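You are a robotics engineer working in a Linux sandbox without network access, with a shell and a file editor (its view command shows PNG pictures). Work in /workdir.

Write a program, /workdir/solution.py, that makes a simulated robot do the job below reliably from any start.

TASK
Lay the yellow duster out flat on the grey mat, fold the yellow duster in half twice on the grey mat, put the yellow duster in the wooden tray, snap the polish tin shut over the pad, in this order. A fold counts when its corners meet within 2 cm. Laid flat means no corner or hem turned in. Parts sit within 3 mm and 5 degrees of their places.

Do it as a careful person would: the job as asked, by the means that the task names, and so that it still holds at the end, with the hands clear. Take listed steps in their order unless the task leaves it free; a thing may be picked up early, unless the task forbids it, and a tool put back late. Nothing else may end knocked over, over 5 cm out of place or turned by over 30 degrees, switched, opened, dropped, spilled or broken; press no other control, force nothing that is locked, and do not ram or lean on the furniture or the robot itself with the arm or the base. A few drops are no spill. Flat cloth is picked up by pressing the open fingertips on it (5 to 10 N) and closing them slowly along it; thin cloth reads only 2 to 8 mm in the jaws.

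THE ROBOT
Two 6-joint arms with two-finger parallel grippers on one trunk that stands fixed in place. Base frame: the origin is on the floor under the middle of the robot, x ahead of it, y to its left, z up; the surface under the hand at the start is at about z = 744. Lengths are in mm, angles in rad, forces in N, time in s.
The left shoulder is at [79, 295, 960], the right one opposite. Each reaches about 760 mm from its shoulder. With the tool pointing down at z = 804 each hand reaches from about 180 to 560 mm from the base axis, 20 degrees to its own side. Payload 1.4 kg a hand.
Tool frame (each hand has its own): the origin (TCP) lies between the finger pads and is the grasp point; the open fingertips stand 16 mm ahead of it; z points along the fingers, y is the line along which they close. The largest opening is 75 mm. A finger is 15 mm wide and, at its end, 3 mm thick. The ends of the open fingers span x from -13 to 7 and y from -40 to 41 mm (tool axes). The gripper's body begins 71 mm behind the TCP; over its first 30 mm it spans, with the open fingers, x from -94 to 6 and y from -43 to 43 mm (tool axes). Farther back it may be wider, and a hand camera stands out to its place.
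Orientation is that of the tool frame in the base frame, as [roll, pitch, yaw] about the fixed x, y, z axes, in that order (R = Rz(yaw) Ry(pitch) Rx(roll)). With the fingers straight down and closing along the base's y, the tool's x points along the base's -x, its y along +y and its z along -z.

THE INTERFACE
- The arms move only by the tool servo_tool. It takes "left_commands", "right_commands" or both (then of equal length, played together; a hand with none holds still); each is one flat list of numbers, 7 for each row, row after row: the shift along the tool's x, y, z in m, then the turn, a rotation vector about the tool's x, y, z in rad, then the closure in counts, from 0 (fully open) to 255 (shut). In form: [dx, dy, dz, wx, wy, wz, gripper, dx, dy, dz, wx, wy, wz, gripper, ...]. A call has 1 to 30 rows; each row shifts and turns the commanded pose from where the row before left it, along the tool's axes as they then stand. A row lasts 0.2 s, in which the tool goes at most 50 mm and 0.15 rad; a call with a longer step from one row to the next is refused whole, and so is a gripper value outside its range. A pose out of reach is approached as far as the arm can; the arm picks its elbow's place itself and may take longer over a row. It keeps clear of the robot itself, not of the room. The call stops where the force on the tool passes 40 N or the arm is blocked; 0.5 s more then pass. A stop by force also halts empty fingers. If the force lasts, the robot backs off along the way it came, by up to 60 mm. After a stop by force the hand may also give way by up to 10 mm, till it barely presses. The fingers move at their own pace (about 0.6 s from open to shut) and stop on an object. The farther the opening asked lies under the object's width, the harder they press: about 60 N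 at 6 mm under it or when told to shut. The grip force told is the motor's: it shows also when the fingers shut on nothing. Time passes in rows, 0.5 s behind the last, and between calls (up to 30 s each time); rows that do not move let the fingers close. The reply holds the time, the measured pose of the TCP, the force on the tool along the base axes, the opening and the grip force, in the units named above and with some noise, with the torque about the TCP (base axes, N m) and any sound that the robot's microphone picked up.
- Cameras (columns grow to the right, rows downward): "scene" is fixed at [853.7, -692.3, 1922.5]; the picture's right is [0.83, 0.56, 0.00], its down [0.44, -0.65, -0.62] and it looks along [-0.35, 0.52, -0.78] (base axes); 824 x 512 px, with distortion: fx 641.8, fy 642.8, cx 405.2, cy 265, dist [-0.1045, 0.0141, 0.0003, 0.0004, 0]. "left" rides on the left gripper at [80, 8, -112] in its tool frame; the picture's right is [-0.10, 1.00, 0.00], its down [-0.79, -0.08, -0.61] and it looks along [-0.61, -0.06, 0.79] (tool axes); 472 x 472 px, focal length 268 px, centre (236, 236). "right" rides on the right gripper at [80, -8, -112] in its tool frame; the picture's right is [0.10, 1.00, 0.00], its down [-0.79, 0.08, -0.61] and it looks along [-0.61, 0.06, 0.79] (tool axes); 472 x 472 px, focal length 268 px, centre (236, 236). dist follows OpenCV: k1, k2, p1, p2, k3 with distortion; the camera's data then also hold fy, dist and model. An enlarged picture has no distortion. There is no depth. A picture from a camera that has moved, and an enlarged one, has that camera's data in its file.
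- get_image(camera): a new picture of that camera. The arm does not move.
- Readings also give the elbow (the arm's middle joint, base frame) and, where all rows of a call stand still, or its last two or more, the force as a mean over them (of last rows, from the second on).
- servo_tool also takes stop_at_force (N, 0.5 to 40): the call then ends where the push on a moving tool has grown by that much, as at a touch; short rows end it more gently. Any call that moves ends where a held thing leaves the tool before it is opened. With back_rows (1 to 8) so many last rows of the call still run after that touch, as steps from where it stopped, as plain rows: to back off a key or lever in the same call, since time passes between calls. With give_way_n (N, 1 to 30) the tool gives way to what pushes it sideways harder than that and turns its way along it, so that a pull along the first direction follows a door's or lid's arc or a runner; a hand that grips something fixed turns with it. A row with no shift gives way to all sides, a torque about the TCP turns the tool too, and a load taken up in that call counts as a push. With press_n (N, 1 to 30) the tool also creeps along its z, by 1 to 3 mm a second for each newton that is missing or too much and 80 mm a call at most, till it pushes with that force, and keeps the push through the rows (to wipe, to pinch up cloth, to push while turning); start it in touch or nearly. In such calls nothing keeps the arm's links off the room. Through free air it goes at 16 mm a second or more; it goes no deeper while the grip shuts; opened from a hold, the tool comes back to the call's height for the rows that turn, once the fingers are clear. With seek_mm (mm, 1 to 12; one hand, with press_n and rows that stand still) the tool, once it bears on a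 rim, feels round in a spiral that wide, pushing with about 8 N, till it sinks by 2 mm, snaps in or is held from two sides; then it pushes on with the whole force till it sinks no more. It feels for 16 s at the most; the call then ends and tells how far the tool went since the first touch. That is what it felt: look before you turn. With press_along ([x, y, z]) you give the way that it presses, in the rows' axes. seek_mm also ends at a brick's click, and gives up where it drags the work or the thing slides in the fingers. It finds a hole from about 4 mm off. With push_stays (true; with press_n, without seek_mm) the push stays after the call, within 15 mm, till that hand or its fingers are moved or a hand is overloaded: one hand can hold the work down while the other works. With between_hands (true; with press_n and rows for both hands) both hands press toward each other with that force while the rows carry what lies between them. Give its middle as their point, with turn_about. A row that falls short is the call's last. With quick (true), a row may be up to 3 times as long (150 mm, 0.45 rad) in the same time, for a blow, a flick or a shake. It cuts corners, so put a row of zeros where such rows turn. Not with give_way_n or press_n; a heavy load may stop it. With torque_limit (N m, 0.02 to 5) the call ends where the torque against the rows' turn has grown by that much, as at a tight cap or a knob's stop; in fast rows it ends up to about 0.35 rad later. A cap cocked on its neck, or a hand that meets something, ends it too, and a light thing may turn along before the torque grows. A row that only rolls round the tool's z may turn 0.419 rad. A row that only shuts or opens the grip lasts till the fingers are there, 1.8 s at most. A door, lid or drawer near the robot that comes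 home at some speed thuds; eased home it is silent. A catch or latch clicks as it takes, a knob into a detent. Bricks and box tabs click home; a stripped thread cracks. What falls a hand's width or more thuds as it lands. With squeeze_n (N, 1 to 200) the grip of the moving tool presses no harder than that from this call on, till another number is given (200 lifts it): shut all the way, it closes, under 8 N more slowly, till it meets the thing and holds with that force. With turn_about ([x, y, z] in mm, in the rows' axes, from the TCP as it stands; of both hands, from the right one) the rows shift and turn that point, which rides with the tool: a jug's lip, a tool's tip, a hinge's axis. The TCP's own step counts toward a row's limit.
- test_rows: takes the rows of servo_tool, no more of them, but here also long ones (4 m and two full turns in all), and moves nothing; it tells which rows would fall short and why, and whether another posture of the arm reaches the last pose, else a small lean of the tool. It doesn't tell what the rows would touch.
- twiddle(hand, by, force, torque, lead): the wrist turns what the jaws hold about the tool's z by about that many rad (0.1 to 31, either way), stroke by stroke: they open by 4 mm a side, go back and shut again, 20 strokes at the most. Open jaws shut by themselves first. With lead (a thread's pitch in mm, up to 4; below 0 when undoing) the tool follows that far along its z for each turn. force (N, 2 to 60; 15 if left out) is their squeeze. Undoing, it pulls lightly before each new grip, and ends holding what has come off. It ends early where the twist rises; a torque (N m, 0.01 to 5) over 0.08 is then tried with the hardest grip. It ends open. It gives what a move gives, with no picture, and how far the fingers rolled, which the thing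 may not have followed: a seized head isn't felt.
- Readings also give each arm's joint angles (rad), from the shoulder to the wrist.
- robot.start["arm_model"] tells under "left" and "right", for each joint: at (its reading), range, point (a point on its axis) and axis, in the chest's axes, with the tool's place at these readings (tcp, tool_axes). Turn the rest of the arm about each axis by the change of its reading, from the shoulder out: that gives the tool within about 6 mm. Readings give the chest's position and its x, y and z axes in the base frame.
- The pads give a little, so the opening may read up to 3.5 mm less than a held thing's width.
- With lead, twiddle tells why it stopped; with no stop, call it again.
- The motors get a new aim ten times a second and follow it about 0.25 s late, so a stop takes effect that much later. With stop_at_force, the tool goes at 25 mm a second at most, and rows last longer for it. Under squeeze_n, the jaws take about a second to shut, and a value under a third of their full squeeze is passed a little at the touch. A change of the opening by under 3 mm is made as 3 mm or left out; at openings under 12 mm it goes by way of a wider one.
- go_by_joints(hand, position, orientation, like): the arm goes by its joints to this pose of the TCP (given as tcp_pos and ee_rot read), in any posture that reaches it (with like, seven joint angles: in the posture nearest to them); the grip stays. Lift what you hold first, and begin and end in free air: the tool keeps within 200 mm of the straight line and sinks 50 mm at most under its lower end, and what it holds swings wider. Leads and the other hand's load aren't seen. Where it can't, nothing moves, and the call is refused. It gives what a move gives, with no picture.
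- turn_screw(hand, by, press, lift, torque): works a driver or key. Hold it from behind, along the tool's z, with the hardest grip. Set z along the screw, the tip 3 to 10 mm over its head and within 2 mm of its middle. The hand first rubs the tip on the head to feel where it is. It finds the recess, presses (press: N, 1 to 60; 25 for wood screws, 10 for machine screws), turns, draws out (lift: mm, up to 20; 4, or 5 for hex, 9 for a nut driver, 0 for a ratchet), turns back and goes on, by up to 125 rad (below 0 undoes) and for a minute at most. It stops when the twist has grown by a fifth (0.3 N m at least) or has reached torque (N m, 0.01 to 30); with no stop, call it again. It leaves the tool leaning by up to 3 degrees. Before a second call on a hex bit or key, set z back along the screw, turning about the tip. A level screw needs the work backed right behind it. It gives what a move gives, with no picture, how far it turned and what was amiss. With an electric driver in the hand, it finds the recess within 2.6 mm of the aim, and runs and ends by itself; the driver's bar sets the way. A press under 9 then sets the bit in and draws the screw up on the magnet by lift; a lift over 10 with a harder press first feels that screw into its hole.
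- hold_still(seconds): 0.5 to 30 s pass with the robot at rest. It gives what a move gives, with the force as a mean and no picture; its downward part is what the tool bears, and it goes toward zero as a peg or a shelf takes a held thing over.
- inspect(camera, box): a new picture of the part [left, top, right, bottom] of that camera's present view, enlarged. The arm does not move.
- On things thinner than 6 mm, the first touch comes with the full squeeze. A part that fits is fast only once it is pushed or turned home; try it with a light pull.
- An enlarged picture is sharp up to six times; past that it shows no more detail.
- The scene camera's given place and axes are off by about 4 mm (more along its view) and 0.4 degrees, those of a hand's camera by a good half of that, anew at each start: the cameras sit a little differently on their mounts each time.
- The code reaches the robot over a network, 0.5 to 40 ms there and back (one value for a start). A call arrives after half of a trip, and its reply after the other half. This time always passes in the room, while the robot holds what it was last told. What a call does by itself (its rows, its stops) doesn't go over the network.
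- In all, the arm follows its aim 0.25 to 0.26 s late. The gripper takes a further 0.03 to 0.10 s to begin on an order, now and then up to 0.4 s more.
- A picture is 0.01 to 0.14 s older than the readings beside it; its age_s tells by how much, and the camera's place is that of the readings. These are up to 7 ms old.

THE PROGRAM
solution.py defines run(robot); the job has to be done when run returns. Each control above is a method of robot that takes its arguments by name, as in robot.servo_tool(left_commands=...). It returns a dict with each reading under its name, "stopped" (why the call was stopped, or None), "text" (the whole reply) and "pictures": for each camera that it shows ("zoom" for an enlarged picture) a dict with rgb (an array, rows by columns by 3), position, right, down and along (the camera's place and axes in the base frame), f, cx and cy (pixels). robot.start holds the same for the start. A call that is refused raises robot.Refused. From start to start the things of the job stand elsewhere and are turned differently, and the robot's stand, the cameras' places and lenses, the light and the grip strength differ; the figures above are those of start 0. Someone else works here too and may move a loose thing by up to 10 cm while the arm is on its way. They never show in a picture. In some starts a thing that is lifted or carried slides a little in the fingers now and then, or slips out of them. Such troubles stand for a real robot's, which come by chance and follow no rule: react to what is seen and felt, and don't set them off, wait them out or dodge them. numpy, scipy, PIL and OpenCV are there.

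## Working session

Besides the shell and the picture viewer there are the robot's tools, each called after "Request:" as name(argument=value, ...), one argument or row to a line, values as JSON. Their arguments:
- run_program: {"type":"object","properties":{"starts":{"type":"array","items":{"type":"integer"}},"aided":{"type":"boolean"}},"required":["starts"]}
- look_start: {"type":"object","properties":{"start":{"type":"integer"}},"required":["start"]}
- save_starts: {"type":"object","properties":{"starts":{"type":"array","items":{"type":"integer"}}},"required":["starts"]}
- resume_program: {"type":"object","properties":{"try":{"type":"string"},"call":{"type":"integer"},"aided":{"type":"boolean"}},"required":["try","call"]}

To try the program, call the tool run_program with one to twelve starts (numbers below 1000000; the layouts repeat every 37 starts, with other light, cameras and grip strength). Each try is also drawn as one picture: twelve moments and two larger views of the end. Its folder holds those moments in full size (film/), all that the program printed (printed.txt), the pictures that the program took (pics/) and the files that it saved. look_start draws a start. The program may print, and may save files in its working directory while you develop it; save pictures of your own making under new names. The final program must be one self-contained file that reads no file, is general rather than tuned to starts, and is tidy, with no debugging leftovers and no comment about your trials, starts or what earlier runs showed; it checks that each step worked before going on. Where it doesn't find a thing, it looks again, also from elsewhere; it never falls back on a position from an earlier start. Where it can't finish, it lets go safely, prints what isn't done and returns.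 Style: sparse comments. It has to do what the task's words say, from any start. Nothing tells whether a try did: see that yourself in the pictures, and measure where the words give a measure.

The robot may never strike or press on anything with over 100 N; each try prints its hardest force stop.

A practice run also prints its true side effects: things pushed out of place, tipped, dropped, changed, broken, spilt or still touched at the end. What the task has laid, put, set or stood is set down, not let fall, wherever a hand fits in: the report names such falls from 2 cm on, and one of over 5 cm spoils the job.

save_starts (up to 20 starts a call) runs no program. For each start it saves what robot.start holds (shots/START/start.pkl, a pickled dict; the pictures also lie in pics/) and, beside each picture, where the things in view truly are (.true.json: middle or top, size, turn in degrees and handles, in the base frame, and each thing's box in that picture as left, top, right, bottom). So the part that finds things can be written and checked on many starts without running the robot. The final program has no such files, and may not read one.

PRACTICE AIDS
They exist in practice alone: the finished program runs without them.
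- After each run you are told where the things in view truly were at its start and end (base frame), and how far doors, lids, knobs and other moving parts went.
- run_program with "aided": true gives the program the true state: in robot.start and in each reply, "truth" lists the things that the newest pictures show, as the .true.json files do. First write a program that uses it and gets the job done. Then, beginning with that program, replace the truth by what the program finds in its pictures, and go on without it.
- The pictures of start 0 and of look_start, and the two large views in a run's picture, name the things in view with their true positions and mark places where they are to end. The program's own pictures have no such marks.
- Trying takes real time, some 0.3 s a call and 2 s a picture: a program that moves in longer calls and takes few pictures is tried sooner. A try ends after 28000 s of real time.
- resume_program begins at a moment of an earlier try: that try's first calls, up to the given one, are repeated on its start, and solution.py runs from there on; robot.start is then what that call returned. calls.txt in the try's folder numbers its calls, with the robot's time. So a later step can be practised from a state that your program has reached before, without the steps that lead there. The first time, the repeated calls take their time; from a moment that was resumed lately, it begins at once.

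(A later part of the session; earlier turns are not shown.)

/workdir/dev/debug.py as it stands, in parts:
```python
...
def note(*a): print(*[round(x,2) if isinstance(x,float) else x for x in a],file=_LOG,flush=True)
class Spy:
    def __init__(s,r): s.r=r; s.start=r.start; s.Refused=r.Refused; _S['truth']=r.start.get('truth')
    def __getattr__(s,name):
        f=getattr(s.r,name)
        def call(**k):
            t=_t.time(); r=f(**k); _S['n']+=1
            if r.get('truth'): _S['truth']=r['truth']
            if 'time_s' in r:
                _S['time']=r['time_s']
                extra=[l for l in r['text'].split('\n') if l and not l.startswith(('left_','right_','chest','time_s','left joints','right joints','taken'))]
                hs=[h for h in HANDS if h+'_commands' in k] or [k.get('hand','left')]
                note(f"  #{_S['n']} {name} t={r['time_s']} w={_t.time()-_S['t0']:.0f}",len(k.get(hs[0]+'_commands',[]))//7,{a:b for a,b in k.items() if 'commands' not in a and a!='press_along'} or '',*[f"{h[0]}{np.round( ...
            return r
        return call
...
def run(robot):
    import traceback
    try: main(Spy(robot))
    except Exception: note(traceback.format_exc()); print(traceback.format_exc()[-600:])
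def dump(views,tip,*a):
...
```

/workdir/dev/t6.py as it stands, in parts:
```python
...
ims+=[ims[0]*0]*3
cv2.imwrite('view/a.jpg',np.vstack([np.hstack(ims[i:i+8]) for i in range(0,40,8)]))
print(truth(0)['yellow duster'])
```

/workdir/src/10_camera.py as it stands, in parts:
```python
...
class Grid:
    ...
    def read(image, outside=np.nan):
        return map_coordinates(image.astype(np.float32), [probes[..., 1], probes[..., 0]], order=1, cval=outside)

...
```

Request:
run_program(
  starts=[0,1,2,3,4,8,9,11,16,22,31,33],
  aided=true,
)

```text
start 0: the program did not end by itself; ended at 13990 s after 18650 calls; force stops 0; side effects: wax cloth is still touched; picture: runs/014_start0/film.png
truly, at the start (base frame, mm): yellow duster middle [376.0, 24.0, 762.0], its own corners [[350.0, 71.0, 746.0], [274.0, -15.0, 731.0], [392.0, 24.0, 775.0], [497.0, 88.0, 741.0]], 29% lying open; grey mat top [545.0, -175.0, 744.0], turned -90.0 degrees; wooden tray top [560.0, 220.0, 746.0], turned -90.0 degrees; polish tin middle [387.0, 241.0, 763.0], turned -81.0 degrees; round pad middle [351.0, 147.0, 748.0], turned 101.0 degrees; polish tin lid middle [346.0, 335.0, 746.0], turned -28.0 degrees; wooden tray middle [560.0, 220.0, 755.0], turned -90.0 degrees
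truly, at the end (base frame, mm): yellow duster middle [464.0, -133.0, 754.0], its own corners [[287.0, -9.0, 737.0], [361.0, -253.0, 818.0], [608.0, -266.0, 800.0], [593.0, 28.0, 761.0]], 74% lying open; grey mat top [545.0, -175.0, 744.0], turned -90.0 degrees; wooden tray top [560.0, 220.0, 746.0], turned -90.0 degrees; polish tin middle [387.0, 241.0, 763.0], turned -81.0 degrees; round pad middle [351.0, 147.0, 748.0], turned 101.0 degrees; polish tin lid middle [346.0, 335.0, 746.0], turned -28.0 degrees; left chest side middle [545.0, -555.0, 813.0], turned -90.0 degrees; board holder middle [570.0, -615.0, 751.0], turned -90.0 degrees; chest cover board middle [395.0, -615.0, 757.0], turned -90.0 degrees

start 1: the program ran to its end; ended at 197 s after 167 calls; force stops 0; side effects: none; picture: runs/014_start1/film.png
truly, at the start (base frame, mm): yellow duster middle [459.0, -40.0, 766.0], its own corners [[419.0, -21.0, 749.0], [383.0, -115.0, 747.0], [460.0, -57.0, 791.0], [523.0, 47.0, 785.0]], 26% lying open; grey mat top [595.0, -225.0, 744.0], turned -90.0 degrees; wooden tray top [610.0, 170.0, 746.0], turned -90.0 degrees; polish tin middle [435.0, 135.0, 763.0], turned -71.0 degrees; round pad middle [362.0, 67.0, 748.0], turned -17.0 degrees; polish tin lid middle [422.0, 259.0, 746.0], turned -117.0 degrees; wooden tray middle [610.0, 170.0, 755.0], turned -90.0 degrees
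truly, at the end (base frame, mm): yellow duster middle [493.0, -200.0, 749.0], its own corners [[649.0, -27.0, 754.0], [652.0, -375.0, 745.0], [390.0, -374.0, 757.0], [420.0, -42.0, 756.0]], 79% lying open; grey mat top [595.0, -225.0, 744.0], turned -90.0 degrees; wooden tray top [610.0, 170.0, 746.0], turned -90.0 degrees; polish tin middle [435.0, 135.0, 763.0], turned -71.0 degrees; round pad middle [362.0, 67.0, 748.0], turned -17.0 degrees; polish tin lid middle [422.0, 259.0, 746.0], turned -117.0 degrees

start 2: the program ran to its end; ended at 180 s after 152 calls; force stops 0; side effects: none; picture: runs/014_start2/film.png
truly, at the start (base frame, mm): yellow duster middle [457.0, -2.0, 767.0], its own corners [[429.0, 36.0, 748.0], [360.0, -41.0, 756.0], [452.0, -18.0, 803.0], [579.0, 76.0, 747.0]], 26% lying open; grey mat top [545.0, -125.0, 744.0], turned -90.0 degrees; wooden tray top [560.0, 270.0, 746.0], turned -90.0 degrees; polish tin middle [365.0, 301.0, 763.0], turned 13.0 degrees; round pad middle [383.0, 193.0, 748.0], turned -48.0 degrees; polish tin lid middle [382.0, 429.0, 746.0], turned 132.0 degrees; wooden tray middle [560.0, 270.0, 755.0], turned -90.0 degrees
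truly, at the end (base frame, mm): yellow duster middle [432.0, -147.0, 750.0], its own corners [[389.0, 24.0, 773.0], [347.0, -289.0, 764.0], [521.0, -333.0, 745.0], [542.0, 14.0, 745.0]], 59% lying open; grey mat top [545.0, -125.0, 744.0], turned -90.0 degrees; wooden tray top [560.0, 270.0, 746.0], turned -90.0 degrees; polish tin middle [365.0, 301.0, 763.0], turned 13.0 degrees; round pad middle [383.0, 193.0, 748.0], turned -48.0 degrees; polish tin lid middle [382.0, 429.0, 746.0], turned 132.0 degrees; left chest side middle [545.0, -505.0, 813.0], turned -90.0 degrees

start 3: the program ran to its end; ended at 213 s after 201 calls; force stops 0; side effects: none; picture: runs/014_start3/film.png
truly, at the start (base frame, mm): yellow duster middle [429.0, -57.0, 765.0], its own corners [[398.0, -18.0, 746.0], [331.0, -108.0, 746.0], [433.0, -54.0, 776.0], [549.0, -18.0, 746.0]], 25% lying open; grey mat top [495.0, -175.0, 744.0], turned -90.0 degrees; wooden tray top [510.0, 220.0, 746.0], turned -90.0 degrees; polish tin middle [269.0, 237.0, 763.0], turned -148.0 degrees; round pad middle [338.0, 120.0, 748.0], turned 163.0 degrees; polish tin lid middle [333.0, 366.0, 746.0], turned 95.0 degrees; wooden tray middle [510.0, 220.0, 755.0], turned -90.0 degrees
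truly, at the end (base frame, mm): yellow duster middle [433.0, -124.0, 746.0], its own corners [[621.0, -284.0, 745.0], [345.0, -300.0, 750.0], [331.0, 26.0, 770.0], [574.0, 69.0, 747.0]], 85% lying open; grey mat top [495.0, -175.0, 744.0], turned -90.0 degrees; wooden tray top [510.0, 220.0, 746.0], turned -90.0 degrees; polish tin middle [269.0, 237.0, 763.0], turned -148.0 degrees; round pad middle [338.0, 120.0, 748.0], turned 163.0 degrees; polish tin lid middle [333.0, 366.0, 746.0], turned 95.0 degrees; wooden tray middle [510.0, 220.0, 755.0], turned -90.0 degrees

start 4: the program ran to its end; ended at 181 s after 158 calls; force stops 0; side effects: none; picture: runs/014_start4/film.png
truly, at the start (base frame, mm): yellow duster middle [446.0, -37.0, 766.0], its own corners [[408.0, 0.0, 745.0], [347.0, -96.0, 750.0], [481.0, -39.0, 785.0], [552.0, 23.0, 745.0]], 27% lying open; grey mat top [545.0, -225.0, 744.0], turned -90.0 degrees; wooden tray top [560.0, 170.0, 746.0], turned -90.0 degrees; polish tin middle [394.0, 84.0, 763.0], turned 6.0 degrees; round pad middle [335.0, 321.0, 748.0], turned 94.0 degrees; polish tin lid middle [376.0, 245.0, 746.0], turned -91.0 degrees; wooden tray middle [560.0, 170.0, 755.0], turned -90.0 degrees
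truly, at the end (base frame, mm): yellow duster middle [410.0, -150.0, 755.0], its own corners [[340.0, -42.0, 765.0], [360.0, -18.0, 765.0], [351.0, -337.0, 747.0], [474.0, -182.0, 745.0]], 31% lying open; grey mat top [545.0, -225.0, 744.0], turned -90.0 degrees; wooden tray top [560.0, 170.0, 746.0], turned -90.0 degrees; polish tin middle [394.0, 84.0, 763.0], turned 6.0 degrees; round pad middle [335.0, 321.0, 748.0], turned 94.0 degrees; polish tin lid middle [376.0, 245.0, 746.0], turned -91.0 degrees

start 8: the program ran to its end; ended at 180 s after 161 calls; force stops 0; side effects: none; picture: runs/014_start8/film.png
truly, at the start (base frame, mm): yellow duster middle [458.0, -72.0, 766.0], its own corners [[419.0, -52.0, 745.0], [382.0, -151.0, 748.0], [459.0, -92.0, 799.0], [537.0, 19.0, 745.0]], 27% lying open; grey mat top [545.0, -175.0, 744.0], turned -90.0 degrees; wooden tray top [560.0, 220.0, 746.0], turned -90.0 degrees; polish tin middle [370.0, 214.0, 763.0], turned 77.0 degrees; round pad middle [386.0, 133.0, 748.0], turned 56.0 degrees; polish tin lid middle [383.0, 332.0, 746.0], turned -104.0 degrees; wooden tray middle [560.0, 220.0, 755.0], turned -90.0 degrees
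truly, at the end (base frame, mm): yellow duster middle [460.0, -147.0, 748.0], its own corners [[642.0, 11.0, 745.0], [570.0, -300.0, 745.0], [353.0, -286.0, 777.0], [388.0, 11.0, 746.0]], 75% lying open; grey mat top [545.0, -175.0, 744.0], turned -90.0 degrees; wooden tray top [560.0, 220.0, 746.0], turned -90.0 degrees; polish tin middle [370.0, 214.0, 763.0], turned 77.0 degrees; round pad middle [386.0, 133.0, 748.0], turned 56.0 degrees; polish tin lid middle [383.0, 332.0, 746.0], turned -104.0 degrees

start 9: the program ran to its end; ended at 209 s after 184 calls; force stops 0; side effects: none; picture: runs/014_start9/film.png
truly, at the start (base frame, mm): yellow duster middle [345.0, 156.0, 768.0], its own corners [[300.0, 179.0, 745.0], [281.0, 69.0, 748.0], [360.0, 161.0, 791.0], [415.0, 282.0, 756.0]], 23% lying open; grey mat top [495.0, -75.0, 744.0], turned -90.0 degrees; wooden tray top [510.0, 320.0, 746.0], turned -90.0 degrees; polish tin middle [328.0, 301.0, 763.0], turned -25.0 degrees; round pad middle [285.0, 220.0, 748.0], turned -46.0 degrees; polish tin lid middle [327.0, 412.0, 746.0], turned -157.0 degrees; wooden tray middle [510.0, 320.0, 755.0], turned -90.0 degrees
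truly, at the end (base frame, mm): yellow duster middle [431.0, -108.0, 746.0], its own corners [[329.0, -281.0, 756.0], [588.0, -288.0, 749.0], [601.0, 66.0, 745.0], [343.0, 57.0, 760.0]], 81% lying open; grey mat top [495.0, -75.0, 744.0], turned -90.0 degrees; wooden tray top [510.0, 320.0, 746.0], turned -90.0 degrees; polish tin middle [328.0, 301.0, 763.0], turned -25.0 degrees; round pad middle [285.0, 220.0, 748.0], turned -46.0 degrees; polish tin lid middle [327.0, 412.0, 746.0], turned -157.0 degrees; left chest side middle [495.0, -455.0, 813.0], turned -90.0 degrees; chest partition middle [495.0, -515.0, 796.0], turned -90.0 degrees; chest cover board middle [345.0, -518.0, 757.0], turned -90.0 degrees

start 11: the program ran to its end; ended at 205 s after 179 calls; force stops 0; side effects: none; picture: runs/014_start11/film.png
truly, at the start (base frame, mm): yellow duster middle [444.0, 9.0, 766.0], its own corners [[390.0, 36.0, 745.0], [386.0, -88.0, 756.0], [537.0, -45.0, 748.0], [502.0, 141.0, 751.0]], 30% lying open; grey mat top [495.0, -125.0, 744.0], turned -90.0 degrees; wooden tray top [510.0, 270.0, 746.0], turned -90.0 degrees; polish tin middle [335.0, 248.0, 763.0], turned -85.0 degrees; round pad middle [345.0, 169.0, 748.0], turned -10.0 degrees; polish tin lid middle [300.0, 336.0, 746.0], turned 73.0 degrees; wooden tray middle [510.0, 270.0, 755.0], turned -90.0 degrees
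truly, at the end (base frame, mm): yellow duster middle [436.0, -91.0, 748.0], its own corners [[306.0, -283.0, 747.0], [624.0, -234.0, 761.0], [562.0, 106.0, 745.0], [321.0, 5.0, 768.0]], 88% lying open; grey mat top [495.0, -125.0, 744.0], turned -90.0 degrees; wooden tray top [510.0, 270.0, 746.0], turned -90.0 degrees; polish tin middle [335.0, 248.0, 763.0], turned -85.0 degrees; round pad middle [345.0, 169.0, 748.0], turned -10.0 degrees; polish tin lid middle [300.0, 336.0, 746.0], turned 73.0 degrees; left chest side middle [495.0, -505.0, 813.0], turned -90.0 degrees; wooden tray middle [510.0, 270.0, 755.0], turned -90.0 degrees

start 16: the program ran to its end; ended at 208 s after 193 calls; force stops 0; side effects: none; picture: runs/014_start16/film.png
truly, at the start (base frame, mm): yellow duster middle [509.0, -31.0, 765.0], its own corners [[468.0, 5.0, 748.0], [428.0, -91.0, 747.0], [493.0, -88.0, 755.0], [621.0, 87.0, 748.0]], 30% lying open; grey mat top [595.0, -125.0, 744.0], turned -90.0 degrees; wooden tray top [610.0, 270.0, 746.0], turned -90.0 degrees; polish tin middle [411.0, 404.0, 763.0], turned 100.0 degrees; round pad middle [409.0, 202.0, 748.0], turned 9.0 degrees; polish tin lid middle [410.0, 313.0, 746.0], turned 39.0 degrees; wooden tray middle [610.0, 270.0, 755.0], turned -90.0 degrees
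truly, at the end (base frame, mm): yellow duster middle [500.0, -146.0, 747.0], its own corners [[407.0, -297.0, 746.0], [655.0, -327.0, 752.0], [615.0, -1.0, 745.0], [412.0, 28.0, 761.0]], 82% lying open; grey mat top [595.0, -125.0, 744.0], turned -90.0 degrees; wooden tray top [610.0, 270.0, 746.0], turned -90.0 degrees; polish tin middle [411.0, 404.0, 763.0], turned 100.0 degrees; round pad middle [409.0, 202.0, 748.0], turned 9.0 degrees; polish tin lid middle [410.0, 313.0, 746.0], turned 39.0 degrees; left chest side middle [595.0, -505.0, 813.0], turned -90.0 degrees

start 22: the program ran to its end; ended at 192 s after 172 calls; force stops 0; side effects: none; picture: runs/014_start22/film.png
truly, at the start (base frame, mm): yellow duster middle [405.0, 46.0, 766.0], its own corners [[365.0, 88.0, 745.0], [310.0, -8.0, 748.0], [454.0, 45.0, 778.0], [524.0, 104.0, 745.0]], 25% lying open; grey mat top [495.0, -75.0, 744.0], turned -90.0 degrees; wooden tray top [510.0, 320.0, 746.0], turned -90.0 degrees; polish tin middle [299.0, 344.0, 763.0], turned -150.0 degrees; round pad middle [328.0, 240.0, 748.0], turned -9.0 degrees; polish tin lid middle [304.0, 447.0, 746.0], turned -121.0 degrees; wooden tray middle [510.0, 320.0, 755.0], turned -90.0 degrees
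truly, at the end (base frame, mm): yellow duster middle [348.0, -112.0, 752.0], its own corners [[299.0, 84.0, 760.0], [483.0, -113.0, 745.0], [298.0, -315.0, 745.0], [403.0, -128.0, 745.0]], 38% lying open; grey mat top [495.0, -75.0, 744.0], turned -90.0 degrees; wooden tray top [510.0, 320.0, 746.0], turned -90.0 degrees; polish tin middle [299.0, 344.0, 763.0], turned -150.0 degrees; round pad middle [328.0, 240.0, 748.0], turned -9.0 degrees; polish tin lid middle [304.0, 447.0, 746.0], turned -121.0 degrees; left chest side middle [495.0, -455.0, 813.0], turned -90.0 degrees; chest cover board middle [345.0, -515.0, 757.0], turned -90.0 degrees; chest partition middle [495.0, -515.0, 796.0], turned -90.0 degrees

start 31: the program ran to its end; ended at 186 s after 172 calls; force stops 0; side effects: none; picture: runs/014_start31/film.png
truly, at the start (base frame, mm): yellow duster middle [488.0, 79.0, 766.0], its own corners [[443.0, 95.0, 747.0], [419.0, -7.0, 747.0], [474.0, 84.0, 796.0], [534.0, 178.0, 748.0]], 22% lying open; grey mat top [595.0, -75.0, 744.0], turned -90.0 degrees; wooden tray top [610.0, 320.0, 746.0], turned -90.0 degrees; polish tin middle [403.0, 298.0, 763.0], turned 17.0 degrees; round pad middle [435.0, 204.0, 748.0], turned -89.0 degrees; polish tin lid middle [413.0, 450.0, 746.0], turned -85.0 degrees
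truly, at the end (base frame, mm): yellow duster middle [480.0, -150.0, 749.0], its own corners [[428.0, 18.0, 747.0], [625.0, 2.0, 745.0], [606.0, -331.0, 745.0], [408.0, -328.0, 745.0]], 71% lying open; grey mat top [595.0, -75.0, 744.0], turned -90.0 degrees; wooden tray top [610.0, 320.0, 746.0], turned -90.0 degrees; polish tin middle [403.0, 298.0, 763.0], turned 17.0 degrees; round pad middle [435.0, 204.0, 748.0], turned -89.0 degrees; polish tin lid middle [413.0, 450.0, 746.0], turned -85.0 degrees; left chest side middle [595.0, -455.0, 813.0], turned -90.0 degrees; chest cover board middle [445.0, -515.0, 757.0], turned -90.0 degrees

start 33: the program ran to its end; ended at 197 s after 178 calls; force stops 0; side effects: none; picture: runs/014_start33/film.png
truly, at the start (base frame, mm): yellow duster middle [405.0, -109.0, 766.0], its own corners [[360.0, -101.0, 746.0], [355.0, -201.0, 752.0], [426.0, -103.0, 794.0], [443.0, 35.0, 746.0]], 25% lying open; grey mat top [545.0, -225.0, 744.0], turned -90.0 degrees; wooden tray top [560.0, 170.0, 746.0], turned -90.0 degrees; polish tin middle [397.0, 110.0, 763.0], turned -92.0 degrees; round pad middle [331.0, 102.0, 748.0], turned 88.0 degrees; polish tin lid middle [377.0, 225.0, 746.0], turned 145.0 degrees; wooden tray middle [560.0, 170.0, 755.0], turned -90.0 degrees
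truly, at the end (base frame, mm): yellow duster middle [464.0, -175.0, 746.0], its own corners [[627.0, 7.0, 745.0], [626.0, -344.0, 750.0], [359.0, -358.0, 745.0], [381.0, -10.0, 752.0]], 83% lying open; grey mat top [545.0, -225.0, 744.0], turned -90.0 degrees; wooden tray top [560.0, 170.0, 746.0], turned -90.0 degrees; polish tin middle [397.0, 110.0, 763.0], turned -92.0 degrees; round pad middle [331.0, 102.0, 748.0], turned 88.0 degrees; polish tin lid middle [377.0, 225.0, 746.0], turned 145.0 degrees
```

```bash
cd /workdir; for d in runs/014_*; do echo == $d; grep -E '^(NIP|pair|SETBACK|MISSED|NO PAIR|Trace|.*Error|stretch)' $d/log.txt | sed -E "s/ +/ /g; s/'//g; s/deg//g; s/^NIP (.)[a-z]+/ \1/; s/ at \[[^]]*\]//; s/merit.*//; s/ z7[0-9]+//g" | cut -c1-120; done | head -230
```

```text
== runs/014_start0
NO PAIR
 r G => 2.0 err [ 0.4 -0.4] slid 12.4 [10N -0.8 -0.0, 6N 0.4 1.0]
pair [415.4 65.8] [641.8 -46.5] q 0.45 0.96 
 l G => 3.6 err [ 0.6 -0.6] slid 12.4 [10N 0.0 0.1]
 r A => 2.2 err [3.8 3.1] slid 5.04 [8N -1.1 -0.1, 8N -0.2 0.6]
stretch 286.64 3.21
pair [325.3 43.8] [ 597.5 -285.5] q 0.45 0.45 
 l G => 2.5 err [-0.6 -0.2] slid 10.9 [9N -0.7 0.0, 6N 0.4 1.2]
 r G => 2.2 err [-0.6 0.3] slid 10.93 [9N -0.1 0.2]
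stretch 455.1 3.98
pair [334.2 33.9] [ 532.2 -167. ] q 0.67 0.99 
 l B => 2.3 err [-3.1 0.2] slid 16.04 [7N 0.7 -0.1, 9N 0.8 -1.4, 9N 0.8 -2.8, 11N -0.9 -3.8]
 r B => 4.3 err [-0.7 -0.7] slid 12.76 [10N -0.8 0.2, 7N -0.8 1.0, 7N -0.8 2.6, 8N 0.6 3.4]
stretch 269.38 3.19
pair [ 340.5 -288.9] [ 643.7 -296.5] q 0.92 0.9 
 l G => 2.2 err [ 3.2 -5.6] slid 6.86 [8N 0.8 -0.2, 9N 0.6 -1.1, 8N -0.3 -1.7]
 r G => 1.6 err [1.3 0.3] slid 5.91 [8N 0.2 0.3]
== runs/014_start1
NO PAIR
 r G => 3.6 err [ 1. -0.4] slid 15.68 [8N -0.2 -0.2]
pair [590.7 -20.8] [ 363.7 -146.4] q 0.89 0.49 
 l E => 2.0 err [ 2. -5.3] slid -1.63 [7N 0.7 0.5, 7N 0.3 -0.5]
 r G => 5.6 err [1.5 0.8] slid 14.98 [10N 0.0 0.2]
stretch 315.61 3.48
pair [367.8 -52.8] [ 593.2 -232.8] q 0.94 0.97 
 l D => 2.8 err [-0.4 -1.8] slid 11.18 [9N 0.6 -0.2, 11N -0.7 -1.4]
 r D => 1.6 err [0.4 2.5] slid 8.62 [9N -1.0 0.2, 10N -1.2 0.1, 10N -0.9 -0.0, 7N -0.9 -0.4, 10N -1.2 -0.6]
stretch 322.36 3.55
pair [379.5 -34.5] [ 389.8 -378. ] q 0.42 0.93 
 l G => 6.4 err [-0.9 -1.4] slid 11.51 [7N 0.7 0.0, 10N -0.8 -1.4]
 r A => 5.2 err [-0.6 -1. ] slid 9.46 [9N 0.5 0.2, 10N -0.4 -0.8]
stretch 299.3 3.52
pair [354. -29.2] [ 378.9 -372.9] q 0.79 0.41 
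 l E => 4.0 err [-1.5 -1.6] slid 3.28 [8N 0.7 -0.1, 10N -0.3 -1.2]
 r G => 2.4 err [0.1 1.2] slid 16.9 [9N -0.7 0.3, 12N 0.3 1.1]
stretch 323.93 4.09
== runs/014_start11
pair [588.2 12.7] [367.1 -48.2] q 0.08 0.07 
 l G => 1.8 err [-1.7 -2. ] slid 11.25 [8N 0.8 0.5, 7N 0.2 -0.6]
 r G => 4.3 err [1.8 1. ] slid 14.92 [9N -0.2 0.3]
stretch 258.12 3.01
pair [482.8 -70.3] [ 261.9 -290.6] q 1.0 0.5 
 l E => 1.8 err [-0.2 0. ] slid 1.19 [12N 0.8 0.0, 9N 0.1 -1.0]
 r G => 3.6 err [0.9 0.1] slid 14.09 [10N -0.7 -0.1, 9N -0.2 1.0]
stretch 309.94 3.32
pair [319. 37.4] [ 586.5 -122.7] q 0.45 1.0 
 l G => 2.2 err [-1.3 0.3] slid 8.6 [12N -0.9 -0.1, 7N 0.4 1.3]
 r B => 3.9 err [-0.5 -0.5] slid 13.55 [8N -0.6 0.1, 8N -0.8 1.5, 10N -0.0 2.0]
stretch 290.35 3.33
pair [ 311.7 -281.8] [ 602.3 -259.2] q 0.95 0.98 
 l B => 10.4 err [ 2.7 -8.4] slid 18.65 [7N -1.1 1.4, 9N 0.1 2.1]
 r B => 1.5 err [-2.1 -0.8] slid 9.29 [10N 0.3 0.6]
stretch 257.94 3.58
pair [291.4 72.3] [ 317.2 -243.1] q 0.38 0.76 
 l G => 2.9 err [1.3 0.7] slid 8.13 [11N 0.8 -0.1, 6N 0.7 -1.0, 8N -0.9 -2.3]
 r C => 4.9 err [-1.3 -0.3] slid 3.4 [10N -0.4 0.3]
stretch 284.21 3.6
== runs/014_start16
pair [617.8 82.2] [ 450.4 -105.4] q 0.51 0.45 
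 l G => 2.2 err [ 1.6 -0.8] slid 12.38 [11N -0.7 -0.0, 7N 0.5 0.5]
 r G => 2.6 err [-0.9 0.3] slid 11.5 [7N -0.5 0.1]
stretch 400.38 3.81
pair [441.8 16.1] [ 591.7 -229.4] q 0.16 1.0 
 l G => 7.0 err [-2.7 -0.8] slid 10.23 [9N -0.8 0.0, 7N 0.5 0.7]
 r A => 1.5 err [-0.9 -0.4] slid 11.72 [10N -0.7 0.2, 8N 0.3 0.8]
stretch 230.76 1.2
pair [ 380.6 -238.4] [ 649.9 -287.2] q 0.45 0.66 
 l G => 2.2 err [ 6.7 -5.6] slid 14.37 [8N -1.1 0.1, 8N -1.1 1.1, 6N -0.9 2.0, 9N 0.5 2.9]
 r D => 5.2 err [0.1 1.9] slid 7.42 [8N -0.7 0.7, 8N -0.6 1.9, 9N 0.0 2.8]
stretch 273.86 3.09
pair [372.1 28.5] [ 546.3 -178.2] q 0.45 0.8 
 l G => 6.7 err [-1.2 -1.3] slid 8.45 [9N 0.9 0.0, 11N 0.6 -1.3, 10N 0.2 -2.4]
 r B => 7.0 err [-1.4 0.3] slid 8.14 [8N -0.9 -0.1, 6N -0.8 1.3, 8N 0.5 2.6]
stretch 327.78 3.39
pair [565.3 55. ] [ 682.5 -257. ] q 0.87 0.93 
 l B => 1.5 err [1.8 0.2] slid 15.31 [5N 0.6 0.1, 10N 0.7 -0.8, 9N -0.1 -1.8]
 r B => 2.2 err [4.3 0.4] slid 14.04 [7N -1.3 0.3, 6N -1.0 1.5, 9N 0.8 2.2]
stretch 319.31 3.3
== runs/014_start2
pair [578. 66.4] [428.8 -53.3] q 0.88 0.7 
 l C => 3.2 err [-0.2 -1.2] slid 1.93 [11N 0.9 -0.3, 6N 0.9 -1.3, 7N -0.8 -2.4]
 r C => 3.2 err [-0.3 0.5] slid 4.32 [9N -0.3 0.3]
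stretch 320.25 4.97
pair [648.9 15.8] [ 636.9 -332.5] q 0.99 0.77 
 l G => 1.8 err [ 8.1 -5.8] slid 15.97 [7N -0.7 -0.1, 9N 0.7 0.8]
 r G => 2.2 err [0.8 0.2] slid 11.13 [8N 0.4 0.1]
stretch 285.01 3.36
pair [338.1 33. ] [ 346.5 -289.5] q 0.95 0.66 
 l C => 2.8 err [-0.4 -0.7] slid 7.09 [8N 0.9 -0.1, 10N 0.7 -1.4, 7N 0.2 -2.6]
 r C => 4.4 err [-0.6 1.4] slid 4.25 [10N -0.7 0.0, 11N -0.5 1.2, 6N 0.1 2.5]
stretch 300.81 3.65
pair [351.2 25.8] [ 327.3 -291.8] q 0.92 0.63 
 l C => 2.8 err [-1.5 0.2] slid 5.53 [9N 0.6 -0.3, 9N 0.7 -1.4, 7N -0.2 -2.8]
 r C => 3.4 err [0.1 0. ] slid 9.55 [8N -0.8 0.2, 7N -0.9 1.6, 8N 0.2 2.4]
stretch 283.68 4.5
== runs/014_start22
NO PAIR
 r G => 3.5 err [-0.7 0.6] slid 14.95 [9N -0.6 0.0, 12N 0.5 1.4]
pair [417.4 53.1] [ 504.6 -200.8] q 0.48 0.49 
 l G => 2.4 err [-0.4 -0.6] slid 11.97 [10N -0.7 -0.3, 7N 0.5 0.4]
 r G => 5.9 err [-2.4 -1.9] slid 11.13 [10N -0.7 0.1, 9N 0.3 0.7]
stretch 342.95 3.84
pair [324.7 49.6] [ 514.5 -172.1] q 0.45 0.94 
 l G => 2.4 err [-0.2 -0.4] slid 14.67 [8N 0.6 -0.4, 12N -0.5 -1.7]
 r C => 7.7 err [-0.6 0.4] slid 0.08 [8N -0.9 0.0, 7N -0.9 1.4, 7N -0.1 2.7]
stretch 238.57 -0.01
pair [330.4 39.9] [637.3 -8.4] q 0.36 0.19 
 l G => 3.5 err [ 0.5 -2. ] slid 8.03 [8N 0.7 -0.1, 9N 0.4 -1.0]
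 r G => 2.1 err [9.1 6.2] slid 16.1 [7N -1.0 -0.0, 6N -0.7 0.8, 7N -0.7 2.1, 6N -0.9 3.2, 9N 0.9 3.8]
stretch 305.31 3.14
pair [296.2 74. ] [ 285. -295.9] q 0.34 0.37 
 l G => 4.2 err [-0.7 0. ] slid 11.59 [9N -0.4 0.1]
 r G => 2.4 err [-1.4 0.4] slid 14.21 [13N -0.9 0.1, 7N 0.9 1.0]
stretch 359.82 3.66
== runs/014_start3
NO PAIR
 r G => 2.5 err [-1.1 0.1] slid 10.89 [8N -0.9 -0.1, 12N 0.3 1.4]
pair [562. -37.6] [ 346.9 -128.4] q 0.13 0.35 
 l G => 2.2 err [ 0.4 -2.1] slid 6.91 [8N -0.8 0.2, 12N 0.4 0.9]
 r G => 3.1 err [0.9 4. ] slid 21.39 [9N -0.8 0.4, 12N -0.9 1.2, 10N -0.8 2.7, 9N -0.9 4.3, 11N 0.5 5.4]
stretch 322.47 3.08
pair [ 500.2 -184. ] [ 291.7 -378. ] q 0.81 0.45 
 l G => 1.9 err [ 1.3 -2.7] slid 6.73 [8N 0.4 0.1]
 r G => 3.4 err [-0.1 -0.3] slid 12.11 [11N -0.7 0.2, 9N 0.3 1.3]
stretch 280.08 3.54
pair [582.5 9.4] [ 562.5 -328.1] q 0.88 0.85 
 l D => 2.8 err [ 1. -3.2] slid 11.39 [10N 0.9 -0.5, 7N 1.1 -0.9, 7N 0.1 -2.3]
 r D => 1.2 err [ 0.7 -1. ] slid 6.49 [7N -0.8 0.3, 9N 0.3 0.9]
stretch 321.87 3.34
pair [596.3 50.9] [ 648.2 -287.8] q 0.73 0.96 
 l B => 2.5 err [1.7 0.6] slid 16.6 [8N 0.7 0.2, 11N 0.7 -1.0, 9N -0.8 -1.7]
 r B => 0.0 err [2.6 3. ] slid 14.81 [7N -0.9 0.5, 10N -1.0 1.5, 8N 0.7 2.4]
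 r D => 1.9 err [-0. 3.6] slid 10.93 [9N -1.1 0.8, 8N -0.9 0.9, 10N -1.0 0.9, 7N -0.9 1.1, 7N -0.8 1.0]
stretch 306.52 4.39
== runs/014_start31
NO PAIR
 r G => 2.5 err [2.3 0.8] slid 19.59 [8N -1.0 0.1, 8N -0.9 0.9, 9N -0.7 2.2, 10N 0.6 3.4]
pair [496.4 49.5] [ 557.4 -205.1] q 0.53 0.52 
 l G => 1.9 err [-1.6 -0.2] slid 11.47 [4N -0.5 -0.2]
 r G => 2.5 err [-0.1 -0.1] slid 12.89 [10N -0.8 0.5, 6N -0.5 1.6, 11N 0.1 2.4]
stretch 292.34 4.0
pair [387. 49.7] [ 520.5 -194.6] q 0.45 0.86 
 l G => 2.1 err [-1.4 -0.4] slid 11.87 [8N 0.4 -0.0]
 r D => 2.3 err [ 1.6 -1.5] slid 4.11 [8N -0.8 -0.3, 7N -0.9 0.6, 8N 0.1 1.7]
stretch 306.45 4.15
pair [373.3 34.8] [ 369.9 -305.3] q 0.95 0.99 
 l B => 4.2 err [-2.1 -0.8] slid 13.5 [10N 0.8 -0.3, 10N 0.8 -1.4, 9N -0.5 -2.7]
 r B => 3.8 err [0.8 0.3] slid 15.51 [9N -0.8 0.1, 8N -0.6 1.4, 10N 0.1 2.6]
stretch 313.76 3.8
pair [390.8 22. ] [ 370.1 -311.8] q 0.91 0.96 
 l D => 2.7 err [-1.3 -2.2] slid 13.89 [8N 0.7 0.5, 10N 0.7 -0.7, 9N 0.8 -2.3, 9N -0.9 -3.4]
 r D => 2.1 err [0.4 0.7] slid 11.53 [10N -0.7 0.0, 8N -0.7 1.6, 10N -0.7 2.9, 8N -0.7 4.1, 7N -0.6 5.2]
stretch 337.21 3.8
== runs/014_start33
pair [487.3 -11.4] [ 344.3 -170.5] q 0.0 0.0 
 l G => 2.0 err [1.9 0.2] slid 11.55 [7N 0.7 -0.0, 8N -0.3 -0.6]
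 r G => 7.3 err [-0.2 -1.8] slid 9.0 [8N 0.1 0.0]
stretch 338.66 3.88
pair [316.2 -43.6] [ 541.2 -240.7] q 0.45 0.73 
 l G => 2.5 err [ 1.1 -0.4] slid 11.9 [10N 0.3 -0.3]
 r E => 2.2 err [-0.7 -1.5] slid -0.49 [8N -0.6 0.0, 9N 0.4 0.5]
stretch 266.78 3.8
pair [594.8 -38. ] [ 638.2 -354.6] q 0.86 1.0 
 l D => 2.2 err [ 8.8 -5.9] slid 14.08 [6N -1.1 -0.1, 10N 0.3 0.4]
 r D => 2.8 err [-1.6 2.1] slid 12.38 [9N -1.0 0.0, 6N -0.8 1.3, 8N 0.5 2.3]
stretch 317.32 3.55
pair [338.2 -40.3] [ 341.4 -364.4] q 0.39 1.0 
 l G => 2.2 err [-0.5 -1.2] slid 9.05 [9N -0.4 -0.0]
 r B => 5.0 err [-0.5 0.3] slid 15.27 [8N -0.8 0.1, 7N -0.9 1.3, 9N 0.6 2.4]
stretch 308.21 3.51
pair [599.6 -64.5] [ 577.7 -395.3] q 0.45 1.0 
 l G => 2.2 err [ 5.9 -7.6] slid 10.59 [8N -0.6 -0.0, 7N -0.0 0.5]
 r C => 2.2 err [0.5 0.4] slid 3.18 [7N 0.7 0.2, 10N -0.4 -0.9]
stretch 286.62 3.01
== runs/014_start4
pair [362.5 -19.8] [599.5 -31. ] q 0.62 0.03 
 l G => 4.5 err [-0.3 -2.5] slid 12.79 [9N -0.3 -0.3]
 r G => 2.9 err [0.2 2.5] slid 5.04 [10N -0.6 0.6, 10N 0.5 1.3]
stretch 186.43 4.44
pair [373.3 6.1] [ 364.2 -236.8] q 0.0 0.1 
 l G => 8.7 err [ 1.8 -1.9] slid 8.24 [12N -0.7 0.4, 7N -0.7 0.9, 8N 0.8 1.9]
 r G => 2.7 err [1.9 0.2] slid 22.17 [9N -0.7 -0.1, 9N -0.7 1.0, 8N -0.9 2.5, 9N 0.8 3.5]
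stretch 180.89 3.59
pair [375.5 28.7] [ 389.9 -231.8] q 0.51 0.45 
 l G => 2.6 err [-0.9 0.4] slid 16.52 [9N 0.5 -0.3, 9N 0.6 -1.7, 11N 0.8 -3.0, 6N 0.7 -4.2, 10N -0.2 -5.7]
 r G => 3.8 err [ 0.6 -0.9] slid 9.74 [8N -0.8 0.1, 7N -0.6 1.1, 8N 0.1 2.3]
stretch 279.04 4.3
pair [461.9 -26.2] [ 528.3 -288.7] q 0.07 1.0 
 l G => 4.5 err [-0.1 0. ] slid 14.37 [8N 0.9 -0.1, 5N 0.7 -1.3, 10N 0.8 -2.8, 5N -0.1 -3.6]
 r B => 3.8 err [-1.2 0.9] slid 13.53 [10N -0.9 0.5, 8N -0.8 1.5, 9N 0.6 2.5]
stretch 286.26 3.08
== runs/014_start8
pair [568.2 34. ] [ 412.6 -158.7] q 0.58 0.45 
 l E => 1.7 err [ 0.1 -0. ] slid -0.61 [8N 1.0 0.0, 8N 0.3 -1.1]
 r G => 6.7 err [0.6 0. ] slid 10.81 [8N -0.7 0.4, 9N -0.1 1.4]
stretch 373.12 3.2
pair [343.3 49.1] [ 557.5 -163.7] q 0.37 0.92 
 l G => 2.3 err [-1.1 -0.9] slid 9.58 [9N -1.0 -0.1, 6N 0.4 0.8]
 r D => 1.7 err [ 1.2 -0.8] slid 10.73 [12N -0.8 -0.2, 7N -1.1 0.7, 8N -0.7 0.7, 11N -0.8 0.5, 10N -0.8 0.5]
stretch 249.8 -0.41
pair [333.6 49.1] [615.1 -83.4] q 0.15 0.63 
 l G => 2.6 err [1.1 0.8] slid 9.81 [9N -0.9 0.1, 11N -0.6 1.2, 11N 0.6 2.5]
 r B => 6.4 err [0.8 4.1] slid 12.76 [9N -0.8 1.1, 7N -0.6 1.9, 9N -0.8 2.3, 8N -0.6 3.2, 10N 0.3 3.7]
stretch 336.73 3.18
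pair [351.6 34.6] [ 585.9 -116.4] q 0.45 0.96 
 l G => 2.3 err [-0.3 -0.6] slid 13.84 [8N 1.0 -0.1, 12N -0.4 -1.3]
 r B => 2.0 err [-1. -0.5] slid 10.06 [7N -0.7 0.6, 7N -0.6 1.3, 8N -1.0 2.4, 9N 0.4 2.8]
stretch 307.82 6.6
== runs/014_start9
NO PAIR
 r G => 5.6 err [-1.1 -0.1] slid 13.31 [10N -0.8 0.3, 9N -0.5 1.2]
pair [550. 8.1] [303.1 -53.6] q 0.79 0.9 
 l C => 2.1 err [-2.3 -1.1] slid 6.36 [9N 0.2 -0.8]
 r C => 6.3 err [-0.2 0.9] slid 1.26 [8N -0.5 0.0, 12N 0.3 1.2]
stretch 410.01 3.9
pair [308. -16.3] [ 592.2 -190. ] q 0.64 0.88 
 l D => 2.1 err [-1.7 0.1] slid 11.57 [8N 0.5 -0.0, 11N 0.5 -1.0]
 r D => 0.7 err [-0.8 2.8] slid 10.43 [8N -1.0 0.0, 6N -0.9 -0.2, 8N -1.0 -0.2, 8N -1.0 -0.6, 11N -0.9 -0.9]
stretch 450.55 -0.04
pair [305.1 78.1] [ 478.6 -104.7] q 0.45 0.87 
 l G => 4.5 err [1.1 1.2] slid 5.23 [9N 0.6 0.1, 6N 0.4 -0.9]
 r A => 2.4 err [-0.9 -0.4] slid 10.46 [9N -0.1 -0.1]
stretch 451.55 1.64
pair [314.1 27.9] [ 540.3 -189.3] q 0.45 0.96 
 l G => 2.8 err [-1.2 -1. ] slid 10.8 [8N 0.7 0.1, 13N -1.1 -1.0]
 r E => 2.1 err [0. 0.8] slid -1.25 [9N -0.7 -0.2, 7N 0.5 1.0]
stretch 283.89 3.94
```

```bash
cd /workdir
python3 - <<'E'
p='/workdir/dev/debug.py'; s=open(p).read()
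s=s.replace("            t=_t.time(); r=f(**k); _S['n']+=1","            if _S['n']>LIMIT[0] or _t.time()-_S['t0']>LIMIT[1]: raise Watchdog()\n            t=_t.time(); r=f(**k); _S['n']+=1")
s=s.replace("class Spy:","LIMIT=[700,2400]\nclass Watchdog(BaseException): pass\nclass Spy:")
s=s.replace("    except Exception: note(traceback","    except (Exception,Watchdog): note(traceback")
open(p,'w').write(s)
E
grep -n -m14 -A0 -E '#(16[0-9]|17[0-9]|18[0-9]) servo' runs/014_start0/log.txt | cut -c1-250 | tail -5; tail -1 runs/014_start0/log.txt | cut -c1-330; head -400 runs/014_start0/log.txt > /tmp/l && mv /tmp/l runs/014_start0/log.txt; du -sh runs; for s in 1 3 11; do grep -o 't=[0-9.]* w=[0-9]*' runs/014_start$s/log.txt | tail -1; done
cat > dev/seq.py <<'E'
import sys,re,glob,cv2,numpy as np
run,H=sys.argv[1],int(sys.argv[2]); rows=[]
for s in sys.argv[3:]:
    d=f'runs/{run}_start{s}'; L=[l for l in open(d+'/log.txt') if not l.startswith('  #')]; ims=[]; tag=''
    for i,l in enumerate(L):
        if l.startswith('NIP'): tag+=l.split()[1][0]+l.split()[2]+' '
        if l.startswith('SURVEY') and L[i-1].startswith('VIEW'):
            v=int(L[i-1].split()[1])
            if v==1: continue
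            im=cv2.resize(cv2.imread(f'{d}/v{v:02d}.jpg')[110:450,100:470],(H*37//34,H),interpolation=cv2.INTER_AREA)
            cv2.putText(im,f'{s} v{v} {tag}',(3,14),0,.45,(255,255,255),1); ims.append(im); tag=''
    if ims: rows.append(np.hstack(ims))
if len(rows)>6:
    W=max(r.shape[1] for r in rows); rows=[np.pad(r,((0,0),(0,W-r.shape[1]),(0,0))) for r in rows]; rows+=[rows[0]*0]*(len(rows)%2)
    rows=[np.hstack(rows[i:i+2]) for i in range(0,len(rows),2)]
W=max(r.shape[1] for r in rows)
cv2.imwrite('view/a.jpg',np.vstack([np.pad(r,((0,0),(0,W-r.shape[1]),(0,0))) for r in rows]))
E
python3 dev/seq.py 014 200 0 1 2 3 4 8 9 11 16 22 31 33
```

```text
172:  #169 servo_tool t=181.1 w=688 1  r[606, -269, 817] F[0, 1, 1] g1.6 right hand out of reach, approached as far as the arm can: row 1 (row 1: the arm would meet the other arm; short by 20.0 mm and 0.052 rad)
173:  #170 servo_tool t=181.9 w=690 1  r[606, -269, 817] F[0, 0, 1] g1.6 right hand out of reach, approached as far as the arm can: row 1 (row 1: the arm would meet the other arm; short by 19.0 mm and 0.052 rad)
174:  #171 servo_tool t=182.6 w=692 1  r[607, -269, 817] F[0, 0, -1] g1.6 right hand out of reach, approached as far as the arm can: row 1 (row 1: the arm would meet the other arm; short by 19.0 mm and 0.052 rad)
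175:  #172 servo_tool t=183.4 w=694 1  r[607, -269, 817] F[0, 0, -1] g1.6 right hand out of reach, approached as far as the arm can: row 1 (row 1: the arm would meet the other arm; short by 20.0 mm and 0.052 rad)
176:  #173 servo_tool t=184.1 w=696 1  r[607, -269, 817] F[0, 0, 0] g1.6 right hand out of reach, approached as far as the arm can: row 1 (row 1: the arm would meet the other arm; short by 19.0 mm and 0.052 rad)
  #18649 servo_tool t=13989.3 w=27999 1  r[608, -267, 818] F[0, 0, 0] g1.6 right hand out of reach, approached as far as the arm can: row 1 (row 1: the arm would meet the other arm; short by 19.0 mm and 0.052 rad)
1001M	runs
t=196.9 w=674
t=212.6 w=824
t=204.7 w=724
```

View /workdir/view/a.jpg

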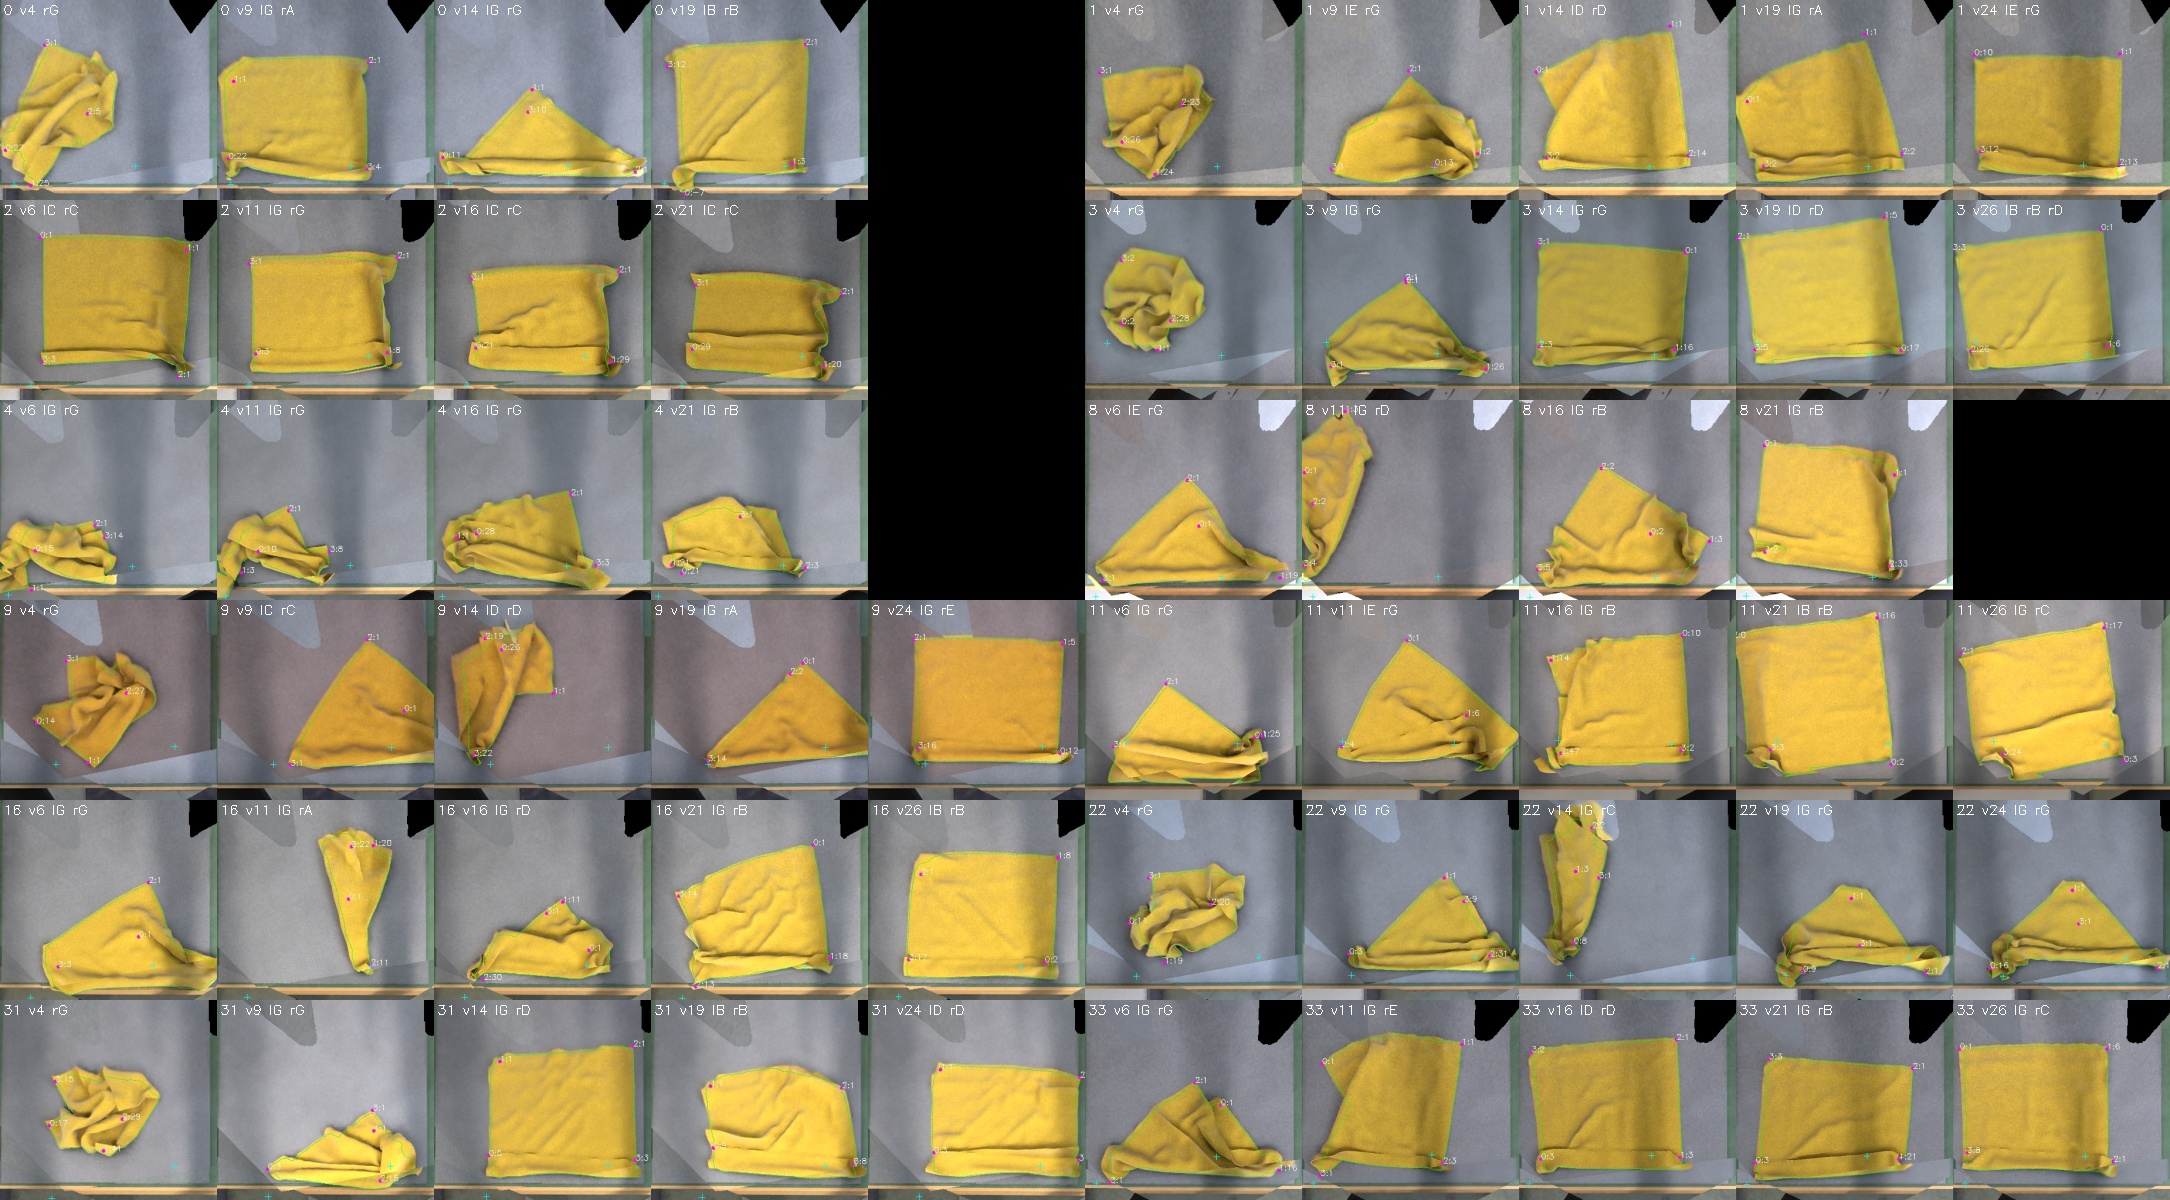

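```bash
cd /workdir && python3 - <<'E'
import cv2,numpy as np
rows=[]
for s,v in ((16,26),(11,21),(33,16),(2,6)):
    ims=[]
    for k in (3,2,1,0):
        i=cv2.imread(f'runs/014_start{s}/v{v-k:02d}.jpg')
        if k==0: i=i[110:450,100:470]
        if k==1: i=i[:int(i.shape[0]*.7),int(i.shape[1]*.2):int(i.shape[1]*.9)]
        if k>1: i=i[60:400,60:420]
        ims.append(cv2.resize(i,(i.shape[1]*330//i.shape[0],330)))
    rows.append(np.hstack(ims))
W=max(r.shape[1] for r in rows)
cv2.imwrite('view/a.jpg',np.vstack([np.pad(r,((0,0),(0,W-r.shape[1]),(0,0))) for r in rows]))
E
grep -E '^(SNAP 25|azim|VIEW 26)' runs/014_start16/log.txt | tail -3; tail -12 runs/014_start16/log.txt | cut -c1-200
```

```text
azimuths {'left': -0.07689861578380253, 'right': -0.274855708256752} turned -0.38
SNAP 25 taut corners [[540, -306, 1106], [531, -331, 793], [494, 9, 781], [516, 13, 1125]] open 0.13 top 1125.0 [ 538.6    9.5 1107.4] [ 540.5 -309.8 1105.5]
VIEW 26 #193 t=207 A=0.88 corners [[407, -297, 746], [655, -327, 752], [615, -1, 745], [412, 28, 761]] open 0.82 top 771.0
  #183 servo_tool t=195.1 w=701 1  r[524, -311, 1124] F[0, 4, -2] g2.2
stretch 319.31 3.3
SNAP 25 taut corners [[540, -306, 1106], [531, -331, 793], [494, 9, 781], [516, 13, 1125]] open 0.13 top 1125.0 [ 538.6    9.5 1107.4] [ 540.5 -309.8 1105.5]
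  #185 servo_tool t=197.1 w=708 7  l[688, 16, 1136] F[-2, -1, -2] g1.5 r[691, -303, 1147] F[-2, 1, -1] g2.2
  #186 servo_tool t=201.0 w=720 17  l[398, 6, 770] F[0, -3, 0] g1.5 r[403, -298, 768] F[0, 2, 1] g2.2
  #187 servo_tool t=202.4 w=724 4 {'press_n': 4} l[398, 6, 767] F[0, -1, 6] g1.5 r[403, -298, 766] F[0, 2, 5] g2.2
  #188 servo_tool t=204.1 w=729 6 {'press_n': 4} l[398, 25, 763] F[2, -4, 4] g40.7 r[397, -320, 761] F[0, 2, 2] g40.0
opened [403.9  30.8 745.7] [ 394.  -318.   744.2]
  #189 servo_tool t=205.2 w=732 3  l[396, 31, 849] F[0, 0, -1] g40.3 r[394, -321, 848] F[0, 0, 0] g39.6
  #190 servo_tool t=207.4 w=734 8  l[309, 49, 1104] F[-1, 0, -1] g74.7 r[387, -239, 1088] F[-2, 0, -2] g74.7
VIEW 26 #193 t=207 A=0.88 corners [[407, -297, 746], [655, -327, 752], [615, -1, 745], [412, 28, 761]] open 0.82 top 771.0
SURVEY
```

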